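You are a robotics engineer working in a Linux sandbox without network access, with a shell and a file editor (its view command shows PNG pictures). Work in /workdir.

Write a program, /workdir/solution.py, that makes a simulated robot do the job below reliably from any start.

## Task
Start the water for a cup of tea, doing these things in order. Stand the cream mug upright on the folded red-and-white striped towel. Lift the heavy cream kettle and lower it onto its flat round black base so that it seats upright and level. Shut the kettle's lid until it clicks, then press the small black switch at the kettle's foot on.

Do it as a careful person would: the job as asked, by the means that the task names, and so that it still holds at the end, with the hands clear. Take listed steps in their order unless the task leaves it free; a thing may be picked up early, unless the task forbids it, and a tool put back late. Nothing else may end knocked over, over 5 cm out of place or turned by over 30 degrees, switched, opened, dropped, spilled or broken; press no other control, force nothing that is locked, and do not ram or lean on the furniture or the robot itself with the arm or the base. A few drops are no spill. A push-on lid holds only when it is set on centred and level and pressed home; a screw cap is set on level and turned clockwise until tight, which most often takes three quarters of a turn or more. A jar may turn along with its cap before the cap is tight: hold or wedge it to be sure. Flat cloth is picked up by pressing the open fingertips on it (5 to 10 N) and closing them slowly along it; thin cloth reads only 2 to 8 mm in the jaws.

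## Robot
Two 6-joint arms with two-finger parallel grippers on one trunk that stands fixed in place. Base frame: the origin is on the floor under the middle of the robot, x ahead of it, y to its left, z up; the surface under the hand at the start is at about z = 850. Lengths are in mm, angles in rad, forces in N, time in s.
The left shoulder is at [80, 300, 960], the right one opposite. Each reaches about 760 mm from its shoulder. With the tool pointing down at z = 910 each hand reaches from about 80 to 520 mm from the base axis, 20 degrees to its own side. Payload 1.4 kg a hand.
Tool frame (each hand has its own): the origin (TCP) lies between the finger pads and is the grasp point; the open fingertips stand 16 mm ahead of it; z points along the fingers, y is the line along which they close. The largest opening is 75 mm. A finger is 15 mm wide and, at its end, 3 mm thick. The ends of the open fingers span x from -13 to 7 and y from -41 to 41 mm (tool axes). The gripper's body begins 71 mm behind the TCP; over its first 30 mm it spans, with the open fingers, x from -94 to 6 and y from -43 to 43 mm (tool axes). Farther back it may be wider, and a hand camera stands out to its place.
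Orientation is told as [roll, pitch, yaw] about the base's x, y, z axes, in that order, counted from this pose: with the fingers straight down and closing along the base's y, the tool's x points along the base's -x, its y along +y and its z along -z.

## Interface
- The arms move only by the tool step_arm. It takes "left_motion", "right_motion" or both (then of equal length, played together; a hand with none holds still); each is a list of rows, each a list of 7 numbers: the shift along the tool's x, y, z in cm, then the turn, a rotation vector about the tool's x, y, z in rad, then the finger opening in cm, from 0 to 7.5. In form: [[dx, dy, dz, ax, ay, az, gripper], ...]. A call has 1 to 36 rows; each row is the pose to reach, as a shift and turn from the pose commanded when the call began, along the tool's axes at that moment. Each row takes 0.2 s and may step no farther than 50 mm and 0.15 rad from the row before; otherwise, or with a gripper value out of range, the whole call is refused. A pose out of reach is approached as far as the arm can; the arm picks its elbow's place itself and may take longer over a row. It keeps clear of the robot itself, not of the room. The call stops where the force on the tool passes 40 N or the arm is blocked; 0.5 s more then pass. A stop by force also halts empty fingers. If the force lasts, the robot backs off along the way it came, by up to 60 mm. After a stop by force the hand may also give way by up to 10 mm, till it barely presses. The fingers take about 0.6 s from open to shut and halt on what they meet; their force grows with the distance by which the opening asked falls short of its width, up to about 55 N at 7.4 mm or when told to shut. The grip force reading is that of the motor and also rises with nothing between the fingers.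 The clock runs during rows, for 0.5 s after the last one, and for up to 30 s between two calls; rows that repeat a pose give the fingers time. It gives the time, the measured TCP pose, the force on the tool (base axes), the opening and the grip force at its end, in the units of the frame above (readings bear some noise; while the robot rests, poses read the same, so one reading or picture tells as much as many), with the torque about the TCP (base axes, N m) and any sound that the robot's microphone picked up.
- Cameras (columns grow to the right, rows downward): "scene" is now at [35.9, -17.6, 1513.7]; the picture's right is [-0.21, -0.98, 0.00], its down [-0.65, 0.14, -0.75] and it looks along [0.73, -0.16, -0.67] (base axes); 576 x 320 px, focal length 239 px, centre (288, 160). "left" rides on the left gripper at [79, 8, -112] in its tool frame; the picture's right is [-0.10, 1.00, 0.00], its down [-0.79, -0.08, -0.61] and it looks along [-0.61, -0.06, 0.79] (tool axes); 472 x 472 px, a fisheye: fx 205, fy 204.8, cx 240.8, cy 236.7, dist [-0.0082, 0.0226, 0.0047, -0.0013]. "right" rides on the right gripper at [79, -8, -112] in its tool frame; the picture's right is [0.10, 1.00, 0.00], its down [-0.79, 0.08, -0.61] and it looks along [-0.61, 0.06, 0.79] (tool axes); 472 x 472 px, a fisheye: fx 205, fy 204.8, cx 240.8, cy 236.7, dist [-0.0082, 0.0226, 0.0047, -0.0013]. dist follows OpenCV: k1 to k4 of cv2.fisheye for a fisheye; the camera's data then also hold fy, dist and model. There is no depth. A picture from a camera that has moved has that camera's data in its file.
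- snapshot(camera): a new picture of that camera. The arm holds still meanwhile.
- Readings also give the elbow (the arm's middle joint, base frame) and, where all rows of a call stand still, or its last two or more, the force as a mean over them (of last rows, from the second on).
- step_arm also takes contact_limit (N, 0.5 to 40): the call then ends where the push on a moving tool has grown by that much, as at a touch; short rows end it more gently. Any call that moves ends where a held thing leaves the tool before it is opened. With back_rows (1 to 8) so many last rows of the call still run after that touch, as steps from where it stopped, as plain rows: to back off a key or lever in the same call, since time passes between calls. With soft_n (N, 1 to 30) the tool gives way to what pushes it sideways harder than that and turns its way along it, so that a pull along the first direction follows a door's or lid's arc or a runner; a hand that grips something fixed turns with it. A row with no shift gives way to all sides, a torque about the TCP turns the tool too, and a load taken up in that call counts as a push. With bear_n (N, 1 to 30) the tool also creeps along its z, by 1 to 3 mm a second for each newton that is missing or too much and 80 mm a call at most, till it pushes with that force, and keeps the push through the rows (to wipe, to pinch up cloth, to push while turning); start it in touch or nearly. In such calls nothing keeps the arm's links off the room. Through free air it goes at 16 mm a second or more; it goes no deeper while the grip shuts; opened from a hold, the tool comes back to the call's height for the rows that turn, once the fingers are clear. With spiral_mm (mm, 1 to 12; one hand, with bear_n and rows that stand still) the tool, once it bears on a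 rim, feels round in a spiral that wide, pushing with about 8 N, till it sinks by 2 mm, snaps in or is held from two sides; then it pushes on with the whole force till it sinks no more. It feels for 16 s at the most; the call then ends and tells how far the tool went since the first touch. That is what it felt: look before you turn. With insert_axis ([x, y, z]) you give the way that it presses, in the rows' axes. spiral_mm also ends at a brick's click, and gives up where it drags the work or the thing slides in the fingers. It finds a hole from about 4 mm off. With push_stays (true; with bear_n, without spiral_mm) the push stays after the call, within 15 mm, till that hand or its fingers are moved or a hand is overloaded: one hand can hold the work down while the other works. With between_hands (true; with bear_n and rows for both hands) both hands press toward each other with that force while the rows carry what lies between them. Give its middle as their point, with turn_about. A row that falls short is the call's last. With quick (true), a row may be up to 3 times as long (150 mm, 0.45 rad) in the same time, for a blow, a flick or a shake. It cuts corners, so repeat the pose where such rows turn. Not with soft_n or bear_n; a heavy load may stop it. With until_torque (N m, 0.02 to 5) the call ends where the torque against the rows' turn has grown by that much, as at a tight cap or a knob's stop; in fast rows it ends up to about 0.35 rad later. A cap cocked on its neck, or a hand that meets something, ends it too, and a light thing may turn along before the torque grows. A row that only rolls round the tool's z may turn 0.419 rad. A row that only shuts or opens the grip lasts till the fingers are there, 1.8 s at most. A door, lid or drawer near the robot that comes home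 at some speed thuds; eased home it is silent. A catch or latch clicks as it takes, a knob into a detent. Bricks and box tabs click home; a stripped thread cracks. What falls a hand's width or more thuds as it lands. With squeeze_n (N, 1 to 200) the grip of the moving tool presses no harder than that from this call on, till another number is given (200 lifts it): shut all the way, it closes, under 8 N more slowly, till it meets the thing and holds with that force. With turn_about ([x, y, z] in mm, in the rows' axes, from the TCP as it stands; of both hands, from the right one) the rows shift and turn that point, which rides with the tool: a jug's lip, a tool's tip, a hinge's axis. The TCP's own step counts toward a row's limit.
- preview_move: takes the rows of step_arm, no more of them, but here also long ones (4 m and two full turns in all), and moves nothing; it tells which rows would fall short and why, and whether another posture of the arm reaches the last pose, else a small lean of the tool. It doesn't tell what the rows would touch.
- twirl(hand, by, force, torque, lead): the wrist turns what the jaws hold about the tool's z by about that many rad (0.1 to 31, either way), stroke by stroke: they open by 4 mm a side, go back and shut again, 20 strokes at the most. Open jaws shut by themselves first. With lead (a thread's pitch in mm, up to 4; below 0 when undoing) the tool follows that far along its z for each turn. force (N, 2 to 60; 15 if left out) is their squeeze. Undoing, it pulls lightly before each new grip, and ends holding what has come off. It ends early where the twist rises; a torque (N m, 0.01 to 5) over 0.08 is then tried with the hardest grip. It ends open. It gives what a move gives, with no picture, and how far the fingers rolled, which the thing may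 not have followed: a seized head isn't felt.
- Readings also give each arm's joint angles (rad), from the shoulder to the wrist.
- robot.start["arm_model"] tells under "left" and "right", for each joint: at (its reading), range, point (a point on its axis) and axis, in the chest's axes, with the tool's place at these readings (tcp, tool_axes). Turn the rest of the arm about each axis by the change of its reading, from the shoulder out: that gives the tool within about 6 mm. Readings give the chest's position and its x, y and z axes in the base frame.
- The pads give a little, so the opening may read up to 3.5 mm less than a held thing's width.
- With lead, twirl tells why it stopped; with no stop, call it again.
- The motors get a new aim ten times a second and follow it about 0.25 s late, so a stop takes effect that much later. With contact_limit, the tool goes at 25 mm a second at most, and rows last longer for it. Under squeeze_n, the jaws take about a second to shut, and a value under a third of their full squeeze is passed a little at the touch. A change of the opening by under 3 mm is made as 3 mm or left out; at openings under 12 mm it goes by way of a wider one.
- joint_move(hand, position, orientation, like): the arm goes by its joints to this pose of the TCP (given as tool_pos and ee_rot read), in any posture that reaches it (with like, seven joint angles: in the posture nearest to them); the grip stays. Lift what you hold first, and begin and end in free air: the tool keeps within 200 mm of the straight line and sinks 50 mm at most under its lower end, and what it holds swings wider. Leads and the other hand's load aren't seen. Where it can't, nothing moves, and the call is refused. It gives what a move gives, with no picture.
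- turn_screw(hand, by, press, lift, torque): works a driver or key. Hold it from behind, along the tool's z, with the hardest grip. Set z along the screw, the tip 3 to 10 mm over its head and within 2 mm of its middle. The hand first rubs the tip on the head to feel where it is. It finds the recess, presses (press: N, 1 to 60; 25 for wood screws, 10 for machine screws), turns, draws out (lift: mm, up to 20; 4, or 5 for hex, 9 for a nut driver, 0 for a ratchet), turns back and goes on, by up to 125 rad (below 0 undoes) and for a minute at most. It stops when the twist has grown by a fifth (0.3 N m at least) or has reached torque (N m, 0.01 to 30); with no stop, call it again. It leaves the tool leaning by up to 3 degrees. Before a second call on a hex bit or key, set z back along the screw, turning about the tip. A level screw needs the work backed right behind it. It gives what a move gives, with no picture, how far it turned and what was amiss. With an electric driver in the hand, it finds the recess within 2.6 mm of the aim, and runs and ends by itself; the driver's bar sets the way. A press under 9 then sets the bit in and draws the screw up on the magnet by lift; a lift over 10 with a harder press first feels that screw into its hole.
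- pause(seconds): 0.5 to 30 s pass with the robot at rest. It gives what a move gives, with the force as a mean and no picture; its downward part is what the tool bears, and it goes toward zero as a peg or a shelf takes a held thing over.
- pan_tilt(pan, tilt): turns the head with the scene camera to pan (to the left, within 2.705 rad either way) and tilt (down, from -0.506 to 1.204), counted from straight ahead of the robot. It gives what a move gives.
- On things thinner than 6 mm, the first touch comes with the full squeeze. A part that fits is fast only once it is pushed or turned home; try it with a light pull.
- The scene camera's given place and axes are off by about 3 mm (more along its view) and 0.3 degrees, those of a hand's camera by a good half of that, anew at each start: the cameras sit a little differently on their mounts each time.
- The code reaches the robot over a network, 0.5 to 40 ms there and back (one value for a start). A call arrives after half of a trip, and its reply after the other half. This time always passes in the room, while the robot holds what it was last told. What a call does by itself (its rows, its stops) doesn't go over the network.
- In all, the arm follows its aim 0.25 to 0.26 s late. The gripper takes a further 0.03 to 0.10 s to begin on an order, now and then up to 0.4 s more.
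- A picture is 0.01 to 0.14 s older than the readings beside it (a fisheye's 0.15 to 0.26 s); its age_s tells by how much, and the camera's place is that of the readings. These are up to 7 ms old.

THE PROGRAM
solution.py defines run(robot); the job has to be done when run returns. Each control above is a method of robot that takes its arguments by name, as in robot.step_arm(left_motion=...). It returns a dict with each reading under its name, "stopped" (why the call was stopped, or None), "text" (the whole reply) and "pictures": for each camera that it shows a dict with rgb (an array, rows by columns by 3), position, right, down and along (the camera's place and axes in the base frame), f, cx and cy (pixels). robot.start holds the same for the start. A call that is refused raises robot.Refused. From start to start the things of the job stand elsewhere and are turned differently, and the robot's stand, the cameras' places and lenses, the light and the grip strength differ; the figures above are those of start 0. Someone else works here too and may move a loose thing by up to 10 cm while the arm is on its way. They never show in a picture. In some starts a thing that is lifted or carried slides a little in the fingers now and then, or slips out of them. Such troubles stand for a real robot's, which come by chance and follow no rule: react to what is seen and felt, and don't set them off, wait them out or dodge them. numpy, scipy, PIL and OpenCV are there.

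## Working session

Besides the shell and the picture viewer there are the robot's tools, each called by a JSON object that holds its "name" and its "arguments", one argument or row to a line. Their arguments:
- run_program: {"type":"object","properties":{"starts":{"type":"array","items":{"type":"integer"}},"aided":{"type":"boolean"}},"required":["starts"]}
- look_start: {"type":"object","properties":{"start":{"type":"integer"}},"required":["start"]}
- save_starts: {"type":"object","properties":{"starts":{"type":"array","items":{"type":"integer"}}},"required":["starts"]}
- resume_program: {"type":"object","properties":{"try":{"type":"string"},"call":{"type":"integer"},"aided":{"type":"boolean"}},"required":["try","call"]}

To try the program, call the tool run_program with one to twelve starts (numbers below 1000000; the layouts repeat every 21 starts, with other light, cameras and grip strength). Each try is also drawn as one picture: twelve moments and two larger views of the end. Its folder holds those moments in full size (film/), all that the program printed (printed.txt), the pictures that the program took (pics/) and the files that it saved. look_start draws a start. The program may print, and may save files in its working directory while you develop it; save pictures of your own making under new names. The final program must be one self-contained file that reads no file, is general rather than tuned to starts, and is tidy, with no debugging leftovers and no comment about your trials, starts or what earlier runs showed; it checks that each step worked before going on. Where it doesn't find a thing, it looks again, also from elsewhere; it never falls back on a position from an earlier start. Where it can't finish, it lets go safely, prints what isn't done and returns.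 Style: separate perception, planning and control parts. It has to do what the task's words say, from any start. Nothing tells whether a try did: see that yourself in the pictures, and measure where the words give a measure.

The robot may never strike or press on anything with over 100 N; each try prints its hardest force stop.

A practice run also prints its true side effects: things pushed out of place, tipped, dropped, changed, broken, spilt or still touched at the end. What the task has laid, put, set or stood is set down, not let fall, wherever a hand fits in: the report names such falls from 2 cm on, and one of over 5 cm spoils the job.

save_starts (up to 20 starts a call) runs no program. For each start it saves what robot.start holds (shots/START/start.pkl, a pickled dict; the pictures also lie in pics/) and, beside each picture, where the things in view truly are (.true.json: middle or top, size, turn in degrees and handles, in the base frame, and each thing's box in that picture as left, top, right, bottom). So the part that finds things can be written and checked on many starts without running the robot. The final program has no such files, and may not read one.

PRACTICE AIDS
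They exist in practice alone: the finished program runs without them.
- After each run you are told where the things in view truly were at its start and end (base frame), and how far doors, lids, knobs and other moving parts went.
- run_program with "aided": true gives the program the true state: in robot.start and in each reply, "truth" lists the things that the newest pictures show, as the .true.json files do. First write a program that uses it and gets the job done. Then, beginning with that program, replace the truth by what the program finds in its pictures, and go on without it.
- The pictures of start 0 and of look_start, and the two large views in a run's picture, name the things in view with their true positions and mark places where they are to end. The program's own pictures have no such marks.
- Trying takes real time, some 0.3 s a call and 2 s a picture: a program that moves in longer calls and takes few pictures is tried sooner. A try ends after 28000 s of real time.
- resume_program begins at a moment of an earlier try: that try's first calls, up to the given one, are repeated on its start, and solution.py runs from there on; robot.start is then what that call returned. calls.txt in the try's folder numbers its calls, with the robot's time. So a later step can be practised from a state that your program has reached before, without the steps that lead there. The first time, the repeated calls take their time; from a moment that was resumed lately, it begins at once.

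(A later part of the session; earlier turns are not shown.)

```bash
cd /workdir && ls && ls dev && wc -l src/* && cat mk.sh && cat src/45_plans.py
```

```text
__pycache__
dev
mk.sh
pics
runs
shots
solution.py
src
start0
view
allplans.sh
base.py
ctl0.py
drops.sh
e1.py
e10.py
e11.py
e12.py
e13.py
e2.py
e3.py
e4.py
e5.py
e6.py
e7.py
e8.py
e9.py
ed.py
fit0.py
kin.py
lag.py
lib.py
mkresume.py
mont.py
ortho.py
plan.py
rect.py
res.py
shape.pkl
slides.py
spy.py
stiff.py
sups.py
t_arm.py
t_clut.py
t_drop.py
t_find.py
t_fit.py
t_hook.py
t_hook2.py
t_lag.py
t_lay.py
t_lean.py
t_nudge.py
t_plan.py
table.py
tr.py
v.py
x_block.py
x_miss.py
x_miss2.py
x_res.py
x_slip.py
   23 src/00_head.py
  109 src/10_geometry.py
  285 src/20_shapes.py
  206 src/30_picture.py
  204 src/35_finding.py
  131 src/38_view.py
   95 src/40_arm.py
  319 src/45_plans.py
  192 src/50_control.py
  407 src/60_job.py
 1971 total
#!/bin/sh
cd /workdir; if [ "$1" = final ]; then cat src/*.py > solution.py; else cat src/*.py dev/spy.py > solution.py; fi; python3 -m py_compile solution.py
# ======================================================================== planning: grips and ways

STOPOVER_COST = 3.0
SIDESTEPS = sorted(((a, b) for a in range(-200, 201, 40) for b in range(-200, 201, 40) if a * b >= 0),
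                   key=lambda steps: np.hypot(*steps))


class Planner:
    """Chooses grips, carries, routes and presses for one arm. An obstacle is a distance function."""

    def __init__(self, arm):
        self.arm = arm
        self.strength = 0.95  # the burden up to which the shoulder is trusted to draw a load in

    def heading_to(self, point):
        return bearing(point - self.arm.foot)

    def strain(self, poses, force=np.zeros(3), point=np.zeros(3)):
        """For each pose: about 1 in an easy posture, more near a limit of the arm, infinite beyond it."""
        joints = self.arm.joints(poses)
        deflection = self.arm.deflection(joints, force, point)
        spare = np.minimum(self.arm.spare_travel(joints), self.arm.spare_travel(joints + deflection))
        effort = self.arm.effort(joints, deflection) if force.any() else 0.0
        costs = (20 * DEG / np.maximum(spare, DEG)) ** 2 + (joints[..., 4] / 0.6) ** 2 + (effort / 0.73) ** 12
        return np.where((spare > 3 * DEG) & (effort < 0.9), costs, np.inf)

    def burden(self, poses, force, point):
        joints = self.arm.joints(poses)
        return self.arm.burden(joints, self.arm.deflection(joints, force, point))

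    @staticmethod
    def room_of(poses, balls, obstacles):
        """For each pose: the least distance from balls in its frame to the obstacles."""
        centres = balls[:, :3] @ np.swapaxes(poses[..., :3, :3], -1, -2) + poses[..., None, :3, 3]
        return (np.min([distance(centres) for distance in obstacles], axis=0) - balls[:, 3]).min(-1)

    def room(self, poses, opening, obstacles, finger_obstacles=None):
        """For each pose: the least room round the arm; that round the fingers, which need less, counts twice."""
        poses = np.asarray(poses)
        links = self.arm.link_balls(self.arm.joints(poses))
        finger_obstacles = obstacles if finger_obstacles is None else finger_obstacles
        return np.minimum.reduce([
            self.room_of(poses, Gripper.body_balls(), [*obstacles, over_counter]),
            2 * self.room_of(poses, Gripper.finger_balls(opening), [*finger_obstacles, over_counter]),
            np.min([distance(links[..., :3]) for distance in [*obstacles, over_counter]], axis=0).min(-1)
            - self.arm.LINK_RADIUS])

    def cost(self, paths, opening, obstacles, finger_obstacles=None):
        """For each path of a few poses: how awkward and tight its worst pose is; infinite if it can't be done."""
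        costs = self.strain(paths).max(-1)
        within = np.isfinite(costs)
        if within.any():
            room = self.room(paths[within], opening, obstacles, finger_obstacles).min(-1)
            costs[within] += np.where(room > 6, (25 / np.maximum(room, 1)) ** 2, np.inf)
        return costs

    def route(self, start, end, opening, obstacles):
        """Poses of a clear way for the empty hand, joint by joint and over the things if need be; or None."""
        need = np.minimum(30, self.room([start, end], opening, obstacles) - 4)
        best, best_shortfall = None, 12
        for first, last, back in ((0, 0, 0), (0, 70, 0), (70, 0, 0), (70, 70, 0), (0, 0, 90), (70, 70, 90),
                                  (150, 150, 0), (150, 150, 120), (250, 250, 120)):
            vias = [shifted(pose, up * Z - polar(back, self.heading_to(pose[:3, 3])))
                    for pose, up in ((start, first), (end, last))]
            corners = self.arm.joints([start, *vias, end])
            joints = np.concatenate([np.linspace(a, b, 2 + int(np.abs(b - a).max() / (3 * DEG)))[1:]
                                     for a, b in zip(corners, corners[1:])])
            poses = self.arm.chain(joints)[0]
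            if self.arm.spare_travel(corners[1:]).min() < 0 and (first or last or back):
                continue
            shortfall = np.max(np.linspace(*need, len(poses)) - self.room(poses, opening, obstacles))
            if shortfall <= 0:
                return poses
            if shortfall < best_shortfall:
                best, best_shortfall = poses, shortfall
        return best

    def grip_costs(self, thing, grips, poses, obstacles):
        """Three tables over the thing's poses and the grips: the cost to hold it, set it down and pick it up there."""
        paths = np.array(poses)[:, None, None] @ np.array([grip.stations for grip in grips])
        holding = self.cost(paths, grips[0].opening, obstacles) + [grip.cost for grip in grips]
        load = (make_pose(20 * Z) @ paths[:, :, -1], thing.shape.WEIGHT * Z,
                np.array([to_local(grip.stations[-1], thing.shape.MASS_CENTRE) for grip in grips]))
        burden = self.burden(*load)
        setting = holding + self.strain(*load) + burden ** 20 + [grip.lift_cost for grip in grips]
        return holding, setting, setting + 6 * (burden / self.strength) ** 40

    def drag_costs(self, thing, grips, goals, others):
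        """A table over the goals and the grips: how awkward and tight the way is on which the thing is dragged."""
        ways = np.array([dragged(thing, goal, 7)[1:-1] for goal in goals])
        room = self.room_of(ways, as_balls(thing.shape.skin()), obstacles_to_dragging(thing, others)).min(-1)
        strain = self.strain(ways[:, None] @ np.array([grip.stations[-1:] for grip in grips])).max(-1)
        return strain + (25 / np.maximum(room[:, None], 1)) ** 2

    def carry(self, thing, goal, hold, others, lifted):
        """The held thing's poses on a way round the others, or low over the flat ones if need be; or None."""
        if not lifted:
            return self.clearest([dragged(thing, goal, 25)], thing, hold, 0.0, obstacles_to_dragging(thing, others))
        for passable in ([SUPPORTS[thing.name]], SUPPORTS.values()):
            flat = [other for other in others if other.name in passable]
            obstacles = [other.distance for other in others if other not in flat]
            poses = self.clearest(carried(thing, goal, flat), thing, hold, thing.shape.WEIGHT, obstacles)
            if poses is not None:
                return poses
        return None

    def short_of(self, goal, start):
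        """A carry outward ends a little early: the stretched arm can still push a load out, but hardly draw it in."""
        outward = polar(1.0, self.heading_to(goal[:3, 3]))
        return shifted(goal, -np.clip((goal[:3, 3] - start) @ outward, 0, 8) * outward)

    def clearest(self, ways, thing, hold, weight, obstacles):
        """The first of the held thing's ways that has ample room, or else the one with the most; or None."""
        load = weight * Z, to_world(hold, thing.shape.MASS_CENTRE)
        best, best_room, skin = None, 8, as_balls(thing.shape.skin())
        for poses in ways:
            tools = poses @ inverse(hold)
            strain, burden = self.strain(tools, *load), self.burden(tools, *load)
            if strain.max() > max(strain[[0, -1]]) + 6 or burden.max() > max(*burden[[0, -1]] + 0.01, self.strength):
                continue
            room = np.minimum(self.room(tools, 20.0, obstacles), self.room_of(poses, skin, obstacles))
            near_ends = 22 * np.linspace(-1, 1, len(poses)) ** 4
            eased = np.where(room >= min(room[0], room[-1]) - 2, room + near_ends, room).min()
            if eased >= 28:
                return poses
            if eased > best_room:
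                best, best_room = poses, eased
        return best

    def lid_push(self, kettle, obstacles):
        """The shut fingers' way behind the open lid and along its arc: (cost, poses), or None."""
        angles = np.r_[Kettle.LID_OPEN, np.linspace(Kettle.LID_OPEN, 0, 8)]
        levers, offsets = np.r_[50, np.linspace(50, 74, 8)], np.r_[40, np.full(7, 6), 0]
        ways = [[to_world(kettle.pose @ Kettle(angle).lid_frame(), (-lever, side, offset))
                 for angle, lever, offset in zip(angles, levers, offsets)] for side in (30, -30)]
        paths, costs = [], []
        for heading in self.heading_to(kettle.position) + np.arange(-45, 46, 15) * DEG:
            for tilt in (50, 60, 68, 76, 82):
                for roll in (0, 60, -60):
                    hand = aimed((0, 0, 0), heading, tilt * DEG, roll * DEG) @ make_pose(-Gripper.TIP)
                    for spots in ways:
                        path = [shifted(hand, spot) for spot in spots]
                        paths.append([shifted(path[0], -polar(90.0, heading)), *path, shifted(path[-1], 35 * Z)])
                        costs.append(((tilt - 62) / 16) ** 2 + (roll / 45) ** 2)
        paths, shut = np.array(paths), Thing("kettle", Kettle(lid=0.0), kettle.pose)
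        costs = costs + self.cost(paths[:, :2], 0.0, [*obstacles, kettle.distance])
        costs += self.cost(paths[:, [3, 6, 9, 10]], 0.0, [*obstacles, shut.distance], [*obstacles, shut.part("knob")])
        return (costs.min(), paths[costs.argmin()]) if np.isfinite(costs.min()) else None

    def switch_press(self, kettle, obstacles):
        """The shut fingers' way down onto the switch, ending where it is on: (cost, poses), or None."""
        off, on = (to_world(kettle.pose @ Kettle(switch=angle).switch_frame(), (40, 0, 1))
                   for angle in (0, Kettle.SWITCH_TRAVEL))
        paths, costs = [], []
        for heading in self.heading_to(off) + np.arange(-45, 46, 15) * DEG:
            for tilt in (35, 43, 50, 56, 62, 68):
                for roll in (0, 35, -35, 60, -60):
                    pose = aimed(off, heading, tilt * DEG, roll * DEG) @ make_pose(-Gripper.TIP)
                    paths.append([shifted(pose, 110 * Z - polar(60.0, heading)), shifted(pose, 35 * Z),
                                  shifted(pose, 12 * Z), shifted(pose, on - off)])
                    costs.append(((tilt - 45) / 15) ** 2 + (roll / 40) ** 2)
        paths = np.array(paths)
        beside_switch = [kettle.part("body"), kettle.part("handle")]
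        costs = costs + self.cost(paths, 0.0, [*obstacles, kettle.distance], beside_switch)
        return (costs.min(), paths[costs.argmin()]) if np.isfinite(costs.min()) else None

    def rest_pose(self):
        """Beside the work, out of the head's view of it."""
        heading = np.sign(self.arm.foot[1]) * 45 * DEG
        return aimed(self.arm.foot * (1, 1, 0) + polar(300.0, heading, COUNTER_Z + 220), heading, 35 * DEG)

    def watch_pose(self, spots):
        """From its own side of these spots, the hand's camera looks across at them."""
        side = np.sign(self.arm.foot[1])
        y = side * np.clip(max(side * spot[1] for spot in spots) + 330, 150, 520)
        position = np.array([360.0, y, COUNTER_Z + 230])
        ahead = self.heading_to(position)
        aside = wrap(bearing(np.mean(spots, 0) - position) - ahead)
        return aimed(position, ahead + np.clip(aside, -0.9, 0.9), 60 * DEG)


class Grip(NamedTuple):
    """A way to hold a thing."""
    stations: np.ndarray  # tool poses in the thing's frame: far off, near, and holding
    opening: float
    widths: tuple  # the range in which the fingers stop on the thing
    leeway: float  # how far the thing may slide down in this grip and still be carried
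    cost: float
    lift_cost: float


class Move(NamedTuple):
    """One hand takes a thing to a pose: lifted, or else slid along the counter."""
    side: str
    grip: Grip
    goal: np.ndarray
    lifted: bool


def mug_grips():
    """Pinches of the rim away from the handle, one finger inside the mug, with the way in from above."""
    for at_rim in np.arange(60, 301, 15) * DEG:
        for heading in (at_rim + np.pi / 2, at_rim - np.pi / 2):
            for tilt, depth in ((25, 15), (35, 15), (45, 14), (52, 12), (58, 9)):
                spot = polar(35.0, at_rim, Mug.HEIGHT - depth) + polar(0.3 * (tilt - 30), heading)
                pose = aimed(spot, heading, tilt * DEG)
                stations = [shifted(pose, up * Z - polar(back, heading)) for up, back in ((120, 80), (50, 18), (0, 0))]
                yield Grip(np.array(stations), 36.0, (3, 20), 26.0, ((tilt - 38) / 12) ** 2, 0.0)


def kettle_grips():
    """Grips of the handle's upright bar, as deep as its top arm allows. Only those from aside bear the kettle level."""
    for askew in (0, 15, -15, 30, -30, 45, -45, 60, -60, 70, -70, 78, -78, 88, -88, 100, -100):
        heading = np.pi + askew * DEG
        for tilt, height in ((70, 107), (76, 113), (82, 120)):
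            spot = (124.6, 0, height) - polar(0.75 * max(abs(askew) - 74, 0), heading)
            pose = aimed(spot, heading, tilt * DEG) @ make_pose((16, 0, 26))
            stations = [shifted(pose, up * Z - polar(back, heading)) for up, back in ((50, 170), (14, 80), (0, 0))]
            lift_cost = ((abs(askew) - 88) / 14) ** 2 if abs(askew) >= 70 else np.inf
            yield Grip(np.array(stations), 48.0, (14, 28), 20.0, ((tilt - 76) / 12) ** 2, lift_cost)


def plan_move(planners, thing, goals, goal_costs, stopovers, others):
    """The easiest move to a goal, or to a stopover from which another grip gets there more easily; or None."""
    light = thing.shape.WEIGHT < 5
    grips, obstacles = list(mug_grips() if thing.name == "mug" else kettle_grips()), [t.distance for t in others]

    def tables(poses):
        return np.stack([planner.grip_costs(thing, grips, poses, obstacles) for planner in planners.values()], 2)

    def cheapest(costs, targets, lifted):
        order = np.argsort(costs, axis=None)[:min(25, np.isfinite(costs).sum())]
        return [(costs[target, side, grip], Move(list(planners)[side], grips[grip], targets[target], lifted))
                for target, side, grip in zip(*np.unravel_index(order, costs.shape))]

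    holding, _, lifting = tables([thing.pose])
    ending = tables(goals)[1] + np.array(goal_costs)[:, None, None]
    choices = cheapest(lifting + ending, goals, True)
    can_slide = not any(clearance_from(thing, thing.position, t) < -thing.shape.RADIUS for t in supports_among(others))
    if (lifting + ending).min() > ending.min() + STOPOVER_COST + 1 and len(stopovers) and (light or can_slide):
        holding_there, setting_there, lifting_there = tables(stopovers)
        first = lifting + setting_there
        if not light:
            first = holding + holding_there + np.stack(
                [planner.drag_costs(thing, grips, stopovers, others) for planner in planners.values()], 1)
        way = np.array([gap(thing.pose, pose) for pose in stopovers]) @ (1 / 200, 1 / 2)
        onward = (lifting_there + ending.min(0)).min(axis=(1, 2)) + way + STOPOVER_COST
        choices += cheapest(first / 4 + onward[:, None, None], stopovers, light)
    for _, move in sorted(choices, key=lambda choice: choice[0]):
        hold = inverse(move.grip.stations[-1])
        if planners[move.side].carry(thing, move.goal, hold, others, move.lifted) is not None:
            return move
    return None


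def stopovers_for(thing, others):
    """Poses on the counter beside the thing or nearer to the robot, clear of the others."""
    shape = thing.shape
    runs = polar(np.r_[-200:0:50, 50:201:50][:, None], np.arange(-80, 81, 20) * DEG).reshape(-1, 3)
    start = upright(*thing.position[:2], COUNTER_Z, yaw_of(thing.pose))
    poses = np.array([start @ upright(*shape.PIVOT + run, turned) @ make_pose(-shape.PIVOT)
                      for run in (np.zeros(3), *runs) for turned in np.arange(-100, 101, 20) * DEG])
    poses = poses[np.abs(poses[:, 0, 3] - thing.position[0] + 45) < 75]
    return poses[Planner.room_of(poses, as_balls(shape.skin()), [t.distance for t in others]) > 30]


def obstacles_to_dragging(thing, others):
    """A towel or a base on which the thing leans counts as lying just beside it."""
    obstacles = []
    for other in others:
        leaned_on = other.name in SUPPORTS.values() and lean_of(thing.pose) > 3 * DEG
        overlap = leaned_on * max(20 - clearance_from(thing, thing.position, other), 0)
        away = polar(overlap, bearing(other.position - thing.position))
        obstacles.append(other.at(shifted(other.pose, away)).distance)
    return obstacles


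def dragged(thing, goal, count):
    """Poses to the goal for a thing that trails its handle like a cart: it turns, runs straight and turns again."""
    pivot, first, share = thing.shape.PIVOT, yaw_of(thing.pose), np.linspace(0, 3, count)
    start = to_world(thing.pose, pivot)
    run = to_world(goal, pivot) - start
    course = wrap(2 * (bearing(run) - first)) / 2 if np.linalg.norm(run) > 25 else 0.0
    yaws = first + np.interp(share, range(4), (0, course, course, wrap(yaw_of(goal) - first)))
    spots = start + np.clip(share - 1, 0, 1)[:, None] * run
    return np.array([upright(*spot[:2], COUNTER_Z, yaw) @ make_pose(-pivot) for spot, yaw in zip(spots, yaws)])


def carried(thing, goal, flat):
    """Ways to the goal, low over the flat things: first the straight one, then ever more bent aside."""
    share = np.linspace(0, 1, 25)
    way, swing = goal[:3, 3] - thing.position, wrap(yaw_of(goal) - yaw_of(thing.pose))
    for first, second in SIDESTEPS:
        aside = np.polyval(np.polyfit([0, 1 / 3, 2 / 3, 1], [0, first, second, 0], 3), share)
        spots = thing.position + share[:, None] * way + aside[:, None] * unit(np.cross(Z, way))
        spots[:, 2] = carrying_height(thing, spots, flat)
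        yield np.array([upright(*spot, yaw_of(thing.pose) + swing * s) for spot, s in zip(spots, share)])


def as_balls(points):
    return np.c_[points, np.zeros(len(points))]


def over_counter(points):
    return points[..., 2] - COUNTER_Z


def carrying_height(thing, spots, flat):
    """Just above whatever lies under these spots, so that a thing that slips has little way to fall."""
    return COUNTER_Z + np.max([np.interp(clearance_from(thing, spots, t), (10, 50), (t.shape.HEIGHT + 15, 19))
                               for t in flat], axis=0)


def legs_of(poses, length):
    """The poses in runs of about this length; a turn counts as the way of a point 120 mm out."""
    total = sum(max(distance, 120 * angle) for distance, angle in map(gap, poses, poses[1:]))
    return np.array_split(poses[1:], int(np.clip(np.ceil(total / length), 1, len(poses) - 1)))
```

```bash
cd /workdir && cat src/60_job.py
```

```text
# ======================================================================== the job

class Job:
    TRIES = 8

    def __init__(self, robot):
        self.link = Link(robot)
        self.hands = {side: Hand(self.link, side) for side in ("left", "right")}
        self.planners = {side: Planner(hand.arm) for side, hand in self.hands.items()}
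        self.view = View(self.link, self.hands)
        self.held = None
        self.seated = None  # whether a close look showed the kettle in the base's recess; None until there was one
        self.ways_out = {}  # for each hand that is close to a thing: the poses that take it clear

    def run(self):
        steps = {"the mug stands on the towel": (self.mug_is_placed, self.place_mug),
                 "the kettle sits on its base": (lambda: self.seated and self.kettle_is_centred(), self.seat_kettle),
                 "the lid is shut": (lambda: self.view["kettle"].shape.lid == 0, self.shut_lid),
                 "the switch is on": (lambda: self.view["kettle"].shape.switch > 0, self.switch_on)}
        undone, tries = list(steps), dict.fromkeys(steps, 0)
        for side, hand in self.hands.items():
            position = hand.pose[:3, 3]
            self.ways_out[side] = [aimed(position + 130 * Z, self.planners[side].heading_to(position), 20 * DEG)]
        while undone:
            try:
                self.stand_back()
                self.look_round()
                undone = [aim for aim, (is_done, _) in steps.items() if not is_done()]
                if undone and tries[undone[0]] < self.TRIES:
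                    steps[undone[0]][1]()
            except Trouble as trouble:
                print(f"Trouble before {undone[0]}: {trouble}.")
            if undone:
                tries[undone[0]] += 1
                if tries[undone[0]] > self.TRIES:
                    print("Not done:", "; ".join(undone) + ".")
                    return
        print("Done:", "; ".join(steps) + ".")

    # ---- getting about

    def other(self, hand):
        return next(h for h in self.hands.values() if h is not hand)

    def obstacles(self, *left_out):
        return [thing.distance for thing in self.view.others(*left_out)]

    def travel(self, hand, pose, opening=None):
        opening = hand.opening if opening is None else opening
        obstacles = [*self.obstacles(), self.other(hand).obstacle()]
        route = self.planners[hand.side].route(hand.aim, pose, opening, obstacles)
        if route is None:
            raise Trouble(f"the {hand.side} hand has no clear way")
        hand.opening = opening
        hand.follow(route)

    def rest(self):
        for side, hand in self.hands.items():
            pose = self.planners[side].rest_pose()
            if gap(hand.aim, pose)[0] > 40:
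                self.travel(hand, pose)

    def stand_back(self):
        """Put down what is held, and take both hands clear of the things and out of the head's view."""
        if self.held:
            self.abandon()
        for hand in self.hands.values():
            self.withdraw(hand)
        self.rest()

    def withdraw(self, hand):
        if hand.force.any():
            hand.follow([hand.aim], force=np.zeros(3))
        way = self.ways_out.get(hand.side, [])
        while way:
            hand.follow([way.pop(0)], 6.0 if way else 15.0)
        if hand.was_stopped or hand.fell_short:
            hand.regain_command()

    def look_round(self):
        """Find all four things; look from elsewhere for those that are missing."""
        view = self.view
        for pan, tilt in ((0, 0.75), (0.35, 0.65), (-0.35, 0.85)):
            if np.abs(np.subtract(self.link.readings["head pan, tilt"], (pan, tilt))).max() > 0.02:
                self.link.call("pan_tilt", pan=pan, tilt=tilt)
            view.survey()
            if not view.missing():
                return
        for hand in self.hands.values():
            self.travel(hand, self.planners[hand.side].watch_pose([np.array([650.0, 0, COUNTER_Z])]), 75.0)
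            view.search(view.align(hand) or view.hand_picture(hand, spread_of(0, 0, 0, 0)))
            self.rest()
            if not view.missing():
                return
        raise Trouble("no picture shows the " + " or the ".join(view.missing()))

    def approach(self, hand, name, stations, opening):
        """Go to each station (given in the thing's frame) in turn, and correct there by the hand's camera."""
        thing = self.view[name]
        self.travel(hand, thing.pose @ stations[0], opening)
        for k, station in enumerate(stations):
            if k:
                self.ways_out[hand.side] = list(thing.pose @ stations[k - 1::-1])
                hand.settle(thing.pose @ station, 4.0)
            spread = spread_of(4, 4, 1.2, 1.2) if k else spread_of(8, 11, 2.5, 2.5)
            picture = self.view.align(hand, name, spread)
            if not picture:
                raise Trouble(f"the {hand.side} hand's camera doesn't show the {name} where it was")
        return picture

    # ---- moving a thing

    def plan(self, name, goals, goal_costs):
        thing, view = self.view[name], self.view
        stopovers = stopovers_for(thing, view.others(name))
        bare = are_bare(view.overview, stopovers[:, :3, 3], thing.shape.RADIUS + 20, view.outlined())
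        move = plan_move(self.planners, thing, goals, goal_costs, stopovers[bare], view.others(name))
        if move is None:
            raise Trouble(f"no hand can take the {name} to the {SUPPORTS[name]}")
        return move

    def take_hold(self, name, move):
        thing, hand, stations = self.view[name], self.hands[move.side], move.grip.stations
        self.approach(hand, name, stations[:2], move.grip.opening)
        hand.settle(thing.pose @ stations[1], 4.0)
        self.ways_out[hand.side] = list(thing.pose @ stations[1::-1])
        hand.settle(thing.pose @ stations[2], 3.5, 6.0)
        if not self.view.align(hand, name, spread_of(2.5, 2.5, 0.6, 0.8)):
            raise Trouble(f"the {name} is not between the fingers")
        if gap(hand.pose, thing.pose @ stations[2])[0] > 6:
            hand.settle(thing.pose @ stations[2], 3.5, 6.0)
        hand.set_opening(0.0)
        self.held = Held(hand, thing, move.grip)
        self.check_hold()
        self.held.first_hold = self.held.in_hand

    def lift(self):
        held = self.held
        hand, weight = held.hand, held.thing.shape.WEIGHT
        hand.point, held.lifted = to_world(held.in_hand, held.thing.shape.MASS_CENTRE), True
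        hand.follow([hand.pose], force=0.8 * weight * Z)
        raised = shifted(levelled(held.thing.pose), (16 + 0.8 * weight) * Z)
        hand.follow([raised @ inverse(held.in_hand)], 3.0, weight * Z)
        hand.learn()
        self.bring(raised, 5.0)

    def slide(self, goal):
        """Drag the thing along the counter. The soft arm trails its aim, so after each leg it is sent on by as much."""
        held = self.held
        hand = held.hand
        hand.point = np.zeros(3)
        hand.follow([hand.pose], force=0.25 * held.thing.shape.WEIGHT * Z)
        for leg in np.split(self.path_to(goal)[1:] @ inverse(held.in_hand), 3):
            hand.follow(leg, 7.0)
            hand.follow([displaced(hand.aim, difference(hand.pose, hand.aim) * (1, 1, 0, 0, 0, 1))], 4.0)
            self.check_hold()
        hand.follow([hand.pose], 4.0, np.zeros(3))

    def check_hold(self):
        """Check that the thing is still safe in the fingers, and see how it sits there."""
        held, hand, thing = self.held, self.held.hand, self.held.thing
        thing.pose = hand.pose @ held.in_hand
        if not held.grip.widths[0] <= hand.width <= held.grip.widths[1]:
            held.lifted = False
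            raise Trouble(f"the fingers are {hand.width} mm apart, so they don't hold the {thing.name}")
        seen = self.view.find_in_hand(hand, thing)
        held.in_hand = inverse(hand.pose) @ thing.pose
        if held.lifted and (not seen or hand.has_lost_load() or held.slip()[0] > held.grip.leeway):
            self.ease_down()
            raise Trouble(f"the {thing.name} no longer hangs in the fingers as it was taken")

    def ease_down(self):
        """A thing that has slid far in the fingers stands aslant, and would tumble if let go: right it first."""
        held, thing = self.held, self.held.thing
        held.lifted = False
        if self.view.find_aslant(held.hand, thing):
            held.in_hand = inverse(held.hand.pose) @ thing.pose
            self.set_down(resting_pose(thing, self.view.others(thing.name)))

    def bring(self, pose, tolerance):
        held = self.held
        held.hand.settle(pose @ inverse(held.in_hand), tolerance, 5.0)
        held.thing.pose = held.hand.pose @ held.in_hand

    def path_to(self, goal):
        held, others = self.held, self.view.others(self.held.thing.name)
        path = self.planners[held.hand.side].carry(held.thing, goal, held.in_hand, others, held.lifted)
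        if path is None:
            raise Trouble(f"there is no clear way for the {held.thing.name}")
        return path

    def check_slip(self):
        """Note the last spot at which the held thing could stand free; stop there if it has slid in the fingers."""
        held, thing = self.held, self.held.thing
        if all(clearance_from(thing, thing.position, support) > 0 for support in supports_among(self.view.others())):
            held.home = upright(*thing.position[:2], COUNTER_Z, yaw_of(thing.pose))
        if held.is_over_home() and any(held.slip() > (9, 10 * DEG)):
            raise Trouble(f"the {thing.name} has slid in the fingers")

    def carry(self, goal):
        """Take the thing over the goal in slow, short legs, and check the hold after each."""
        held, path = self.held, self.path_to(goal)
        for leg in legs_of(path, 55.0):
            self.check_slip()
            held.hand.follow(leg @ inverse(held.in_hand), 6.0)
            self.check_hold()
        self.bring(path[-1], 5.0)

    def set_down(self, goal):
        """Lower the thing until it bears, and hand its weight over."""
        held = self.held
        pose = shifted(goal, -4 * Z) @ inverse(held.in_hand)
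        held.hand.follow([pose], 2.5)
        held.hand.follow([pose], force=np.zeros(3))
        held.thing.pose, held.lifted = goal, False

    def let_go(self):
        held, self.held = self.held, None
        hand, stations = held.hand, held.grip.stations
        hand.error, hand.bias, hand.friction = held.unloaded
        hand.give_way()
        hand.set_opening(held.grip.opening)
        far, near, holding = levelled(hand.pose @ inverse(stations[2])) @ stations
        self.ways_out[hand.side] = [shifted(pose, (hand.pose - holding)[:3, 3]) for pose in (near, far)]
        self.withdraw(hand)

    def abandon(self):
        """Put the held thing down on the last free spot, if it still hangs in the fingers, and let go."""
        held = self.held
        try:
            if held.lifted and held.hand.was_stopped:
                self.planners[held.hand.side].strength -= 0.04
            elif held.lifted:
                self.check_hold()
                if not held.is_over_home():
                    held.hand.follow(self.path_to(held.home) @ inverse(held.in_hand), 6.0)
                self.set_down(held.home)
        finally:
            self.let_go()

    # ---- the four steps

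    def mug_is_placed(self):
        return np.abs(to_local(self.view["towel"].pose, self.view["mug"].position)[:2]).max() < 34

    def place_mug(self):
        view, turns = self.view, np.arange(-90, 91, 15) * DEG
        goals = [upright(*view["towel"].position + Towel.SEAT * Z, yaw) for yaw in yaw_of(view["mug"].pose) + turns]
        move = self.plan("mug", goals, (turns / 1.5) ** 2)
        goal = move.goal
        self.take_hold("mug", move)
        self.lift()
        for _ in range(3):
            self.check_hold()
            self.carry(goal)
            if goal[2, 3] == COUNTER_Z:
                break
            pictures = [view.head_picture(), view.hand_picture(self.held.hand, spread_of(0, 0, 0, 0))]
            found = find_towel(pictures, view.outlined(), view["towel"])
            if found is None:
                raise Trouble("the towel is not seen under the mug")
            if np.linalg.norm(found.position - view["towel"].position) < 25:
                break
            view.things["towel"], goal = found, upright(*found.position[:2], goal[2, 3], yaw_of(goal))
        self.check_hold()
        self.bring(shifted(goal, 14 * Z), 4.0)
        self.set_down(goal)
        self.let_go()

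    def kettle_is_centred(self):
        kettle, base = self.view["kettle"], self.view["base"]
        return np.linalg.norm(kettle.position - base.position - Base.SEAT * Z) < 2 * Base.PLAY

    def ease_of_working(self, kettle):
        """The cost of shutting the lid and pressing the switch, each with the better hand."""
        return sum(self.best_plan(plan, kettle)[0] for plan in (Planner.lid_push, Planner.switch_press))

    def best_plan(self, plan, kettle):
        plans = [(*found, self.hands[side]) for side, planner in self.planners.items()
                 if (found := plan(planner, kettle, self.obstacles("kettle")))]
        return min(plans, key=lambda found: found[0], default=(np.inf, None, None))

    def watch(self, hand):
        """Set this hand's camera to look at the kettle and the base from the side."""
        spots = [self.view[name].position for name in ("kettle", "base")]
        self.travel(hand, self.planners[hand.side].watch_pose(spots), 75.0)
        if not self.view.align(hand, "kettle"):
            raise Trouble(f"the {hand.side} hand's camera doesn't show the kettle where it was")

    def track_kettle(self):
        """See where the held kettle truly is, and whether the base is still there."""
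        held, view = self.held, self.view
        self.check_hold()
        overview, _ = view.track_kettle(self.other(held.hand))
        held.hand.is_truly_at(held.thing.pose @ inverse(held.in_hand))
        if is_shown(overview, view["base"], view.outlined("base"), 0.55) is False:
            base = find_thing(overview, "base", Base(), view.others("base"))
            if base is None:
                raise Trouble("the base is no longer seen")
            view.things["base"] = base

    def hover(self, wanted, reach, lean):
        """Steer the hanging kettle by the pictures until it is level at the wanted pose, which may change."""
        for attempt in range(8):
            self.track_kettle()
            miss, leeway = difference(self.held.thing.pose, wanted()), 1 + attempt / 5
            if max(np.hypot(*miss[:2]) / reach, abs(miss[2]) / 6, np.hypot(*miss[3:5]) / lean) < leeway:
                return
            if is_in_recess(self.held.thing, self.view["base"]):
                return
            if np.hypot(*miss[:2]) > 30:
                self.carry(wanted())
            else:
                self.bring(wanted(), 0.7 * min(reach, 6))
        raise Trouble("the kettle doesn't hang where it should")

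    def seat_kettle(self):
        view, kettle = self.view, self.view["kettle"]
        if self.seated is None and self.kettle_is_centred():
            for hand in self.hands.values():
                self.watch(hand)
            self.check_seat(self.hands["right"])
            return

        def seat(yaw):
            return upright(*view["base"].position + Base.SEAT * Z, yaw)

        self.seated, kettle.shape.switch = None, 0.0
        goals = [seat(yaw) for yaw in np.arange(-255, -44, 15) * DEG]
        move = self.plan("kettle", goals, [self.ease_of_working(kettle.at(goal)) / 2 for goal in goals])
        hand, yaw = self.hands[move.side], yaw_of(move.goal)
        if not move.lifted:
            self.take_hold("kettle", move)
            self.slide(move.goal)
            self.let_go()
            return
        self.watch(self.other(hand))
        self.take_hold("kettle", move)
        self.lift()
        self.hover(lambda: shifted(levelled(self.held.home), 20 * Z), 12.0, 3 * DEG)
        self.carry(self.planners[hand.side].short_of(seat(yaw), kettle.position))
        self.hover(lambda: shifted(seat(yaw), 16 * Z), 2.5, 1.3 * DEG)
        self.set_down(seat(yaw))
        self.let_go()
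        self.check_seat(hand)

    def check_seat(self, hand):
        self.view.inspect_seat(hand, self.other(hand))
        self.seated = is_in_recess(self.view["kettle"], self.view["base"])
        if not self.seated:
            raise Trouble("the pictures show the kettle on the base's rim")

    def shut_lid(self):
        kettle = self.view["kettle"]
        _, path, hand = self.best_plan(Planner.lid_push, kettle)
        if hand is None:
            raise Trouble("no hand reaches the lid")
        path = inverse(kettle.pose) @ path
        self.approach(hand, "kettle", path[:1], 0.0)
        hand.settle(kettle.pose @ path[1], 4.0)
        self.ways_out[hand.side] = list(kettle.pose @ path[[-1, 0]])
        self.link.heard("click")
        hand.follow(kettle.pose @ path[2:-2], 8.0)
        hand.settle(shifted(kettle.pose @ path[-2], 14 * Z), 3.0)
        if not (self.link.heard("click") or hand.press(kettle.pose @ path[-2], -Z, np.arange(4.5, 33, 2.5))):
            raise Trouble("the lid did not click")
        kettle.shape.lid = 0.0

    def switch_on(self):
        kettle = self.view["kettle"]
        _, path, hand = self.best_plan(Planner.switch_press, kettle)
        if hand is None:
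            raise Trouble("no hand reaches the switch")
        path = inverse(kettle.pose) @ path
        picture = self.approach(hand, "kettle", path[:1], 0.0)
        if not lamp_is_lit(picture, kettle):
            self.approach(hand, "kettle", path[:3], 0.0)
            hand.settle(kettle.pose @ path[2], 2.0)
            self.link.heard("click")
            hand.press(kettle.pose @ path[3], -Z, np.r_[np.arange(2.0, 10), np.arange(10, 27, 2)])
            self.withdraw(hand)
            picture = self.approach(hand, "kettle", path[:1], 0.0)
        if not lamp_is_lit(picture, kettle):
            raise Trouble("the switch's lamp is not lit")
        kettle.shape.switch = Kettle.SWITCH_TRAVEL


class Held:
    """A thing in a hand: how it sits there, where it came from, and how the hand was set before."""

    def __init__(self, hand, thing, grip):
        self.hand, self.thing, self.grip, self.home = hand, thing, grip, thing.pose
        self.lifted = False
        self.in_hand = self.first_hold = inverse(hand.pose) @ thing.pose
        self.unloaded = hand.error, hand.bias, hand.friction

    def is_over_home(self):
        return np.hypot(*difference(self.home, self.thing.pose)[:2]) < 20

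    def slip(self):
        """How much lower and how much more aslant the thing now hangs than when it was taken."""
        moved = difference(inverse(self.first_hold), inverse(self.in_hand))
        return np.array([moved[2], np.hypot(*moved[3:5])])


def run(robot):
    Job(robot).run()
```

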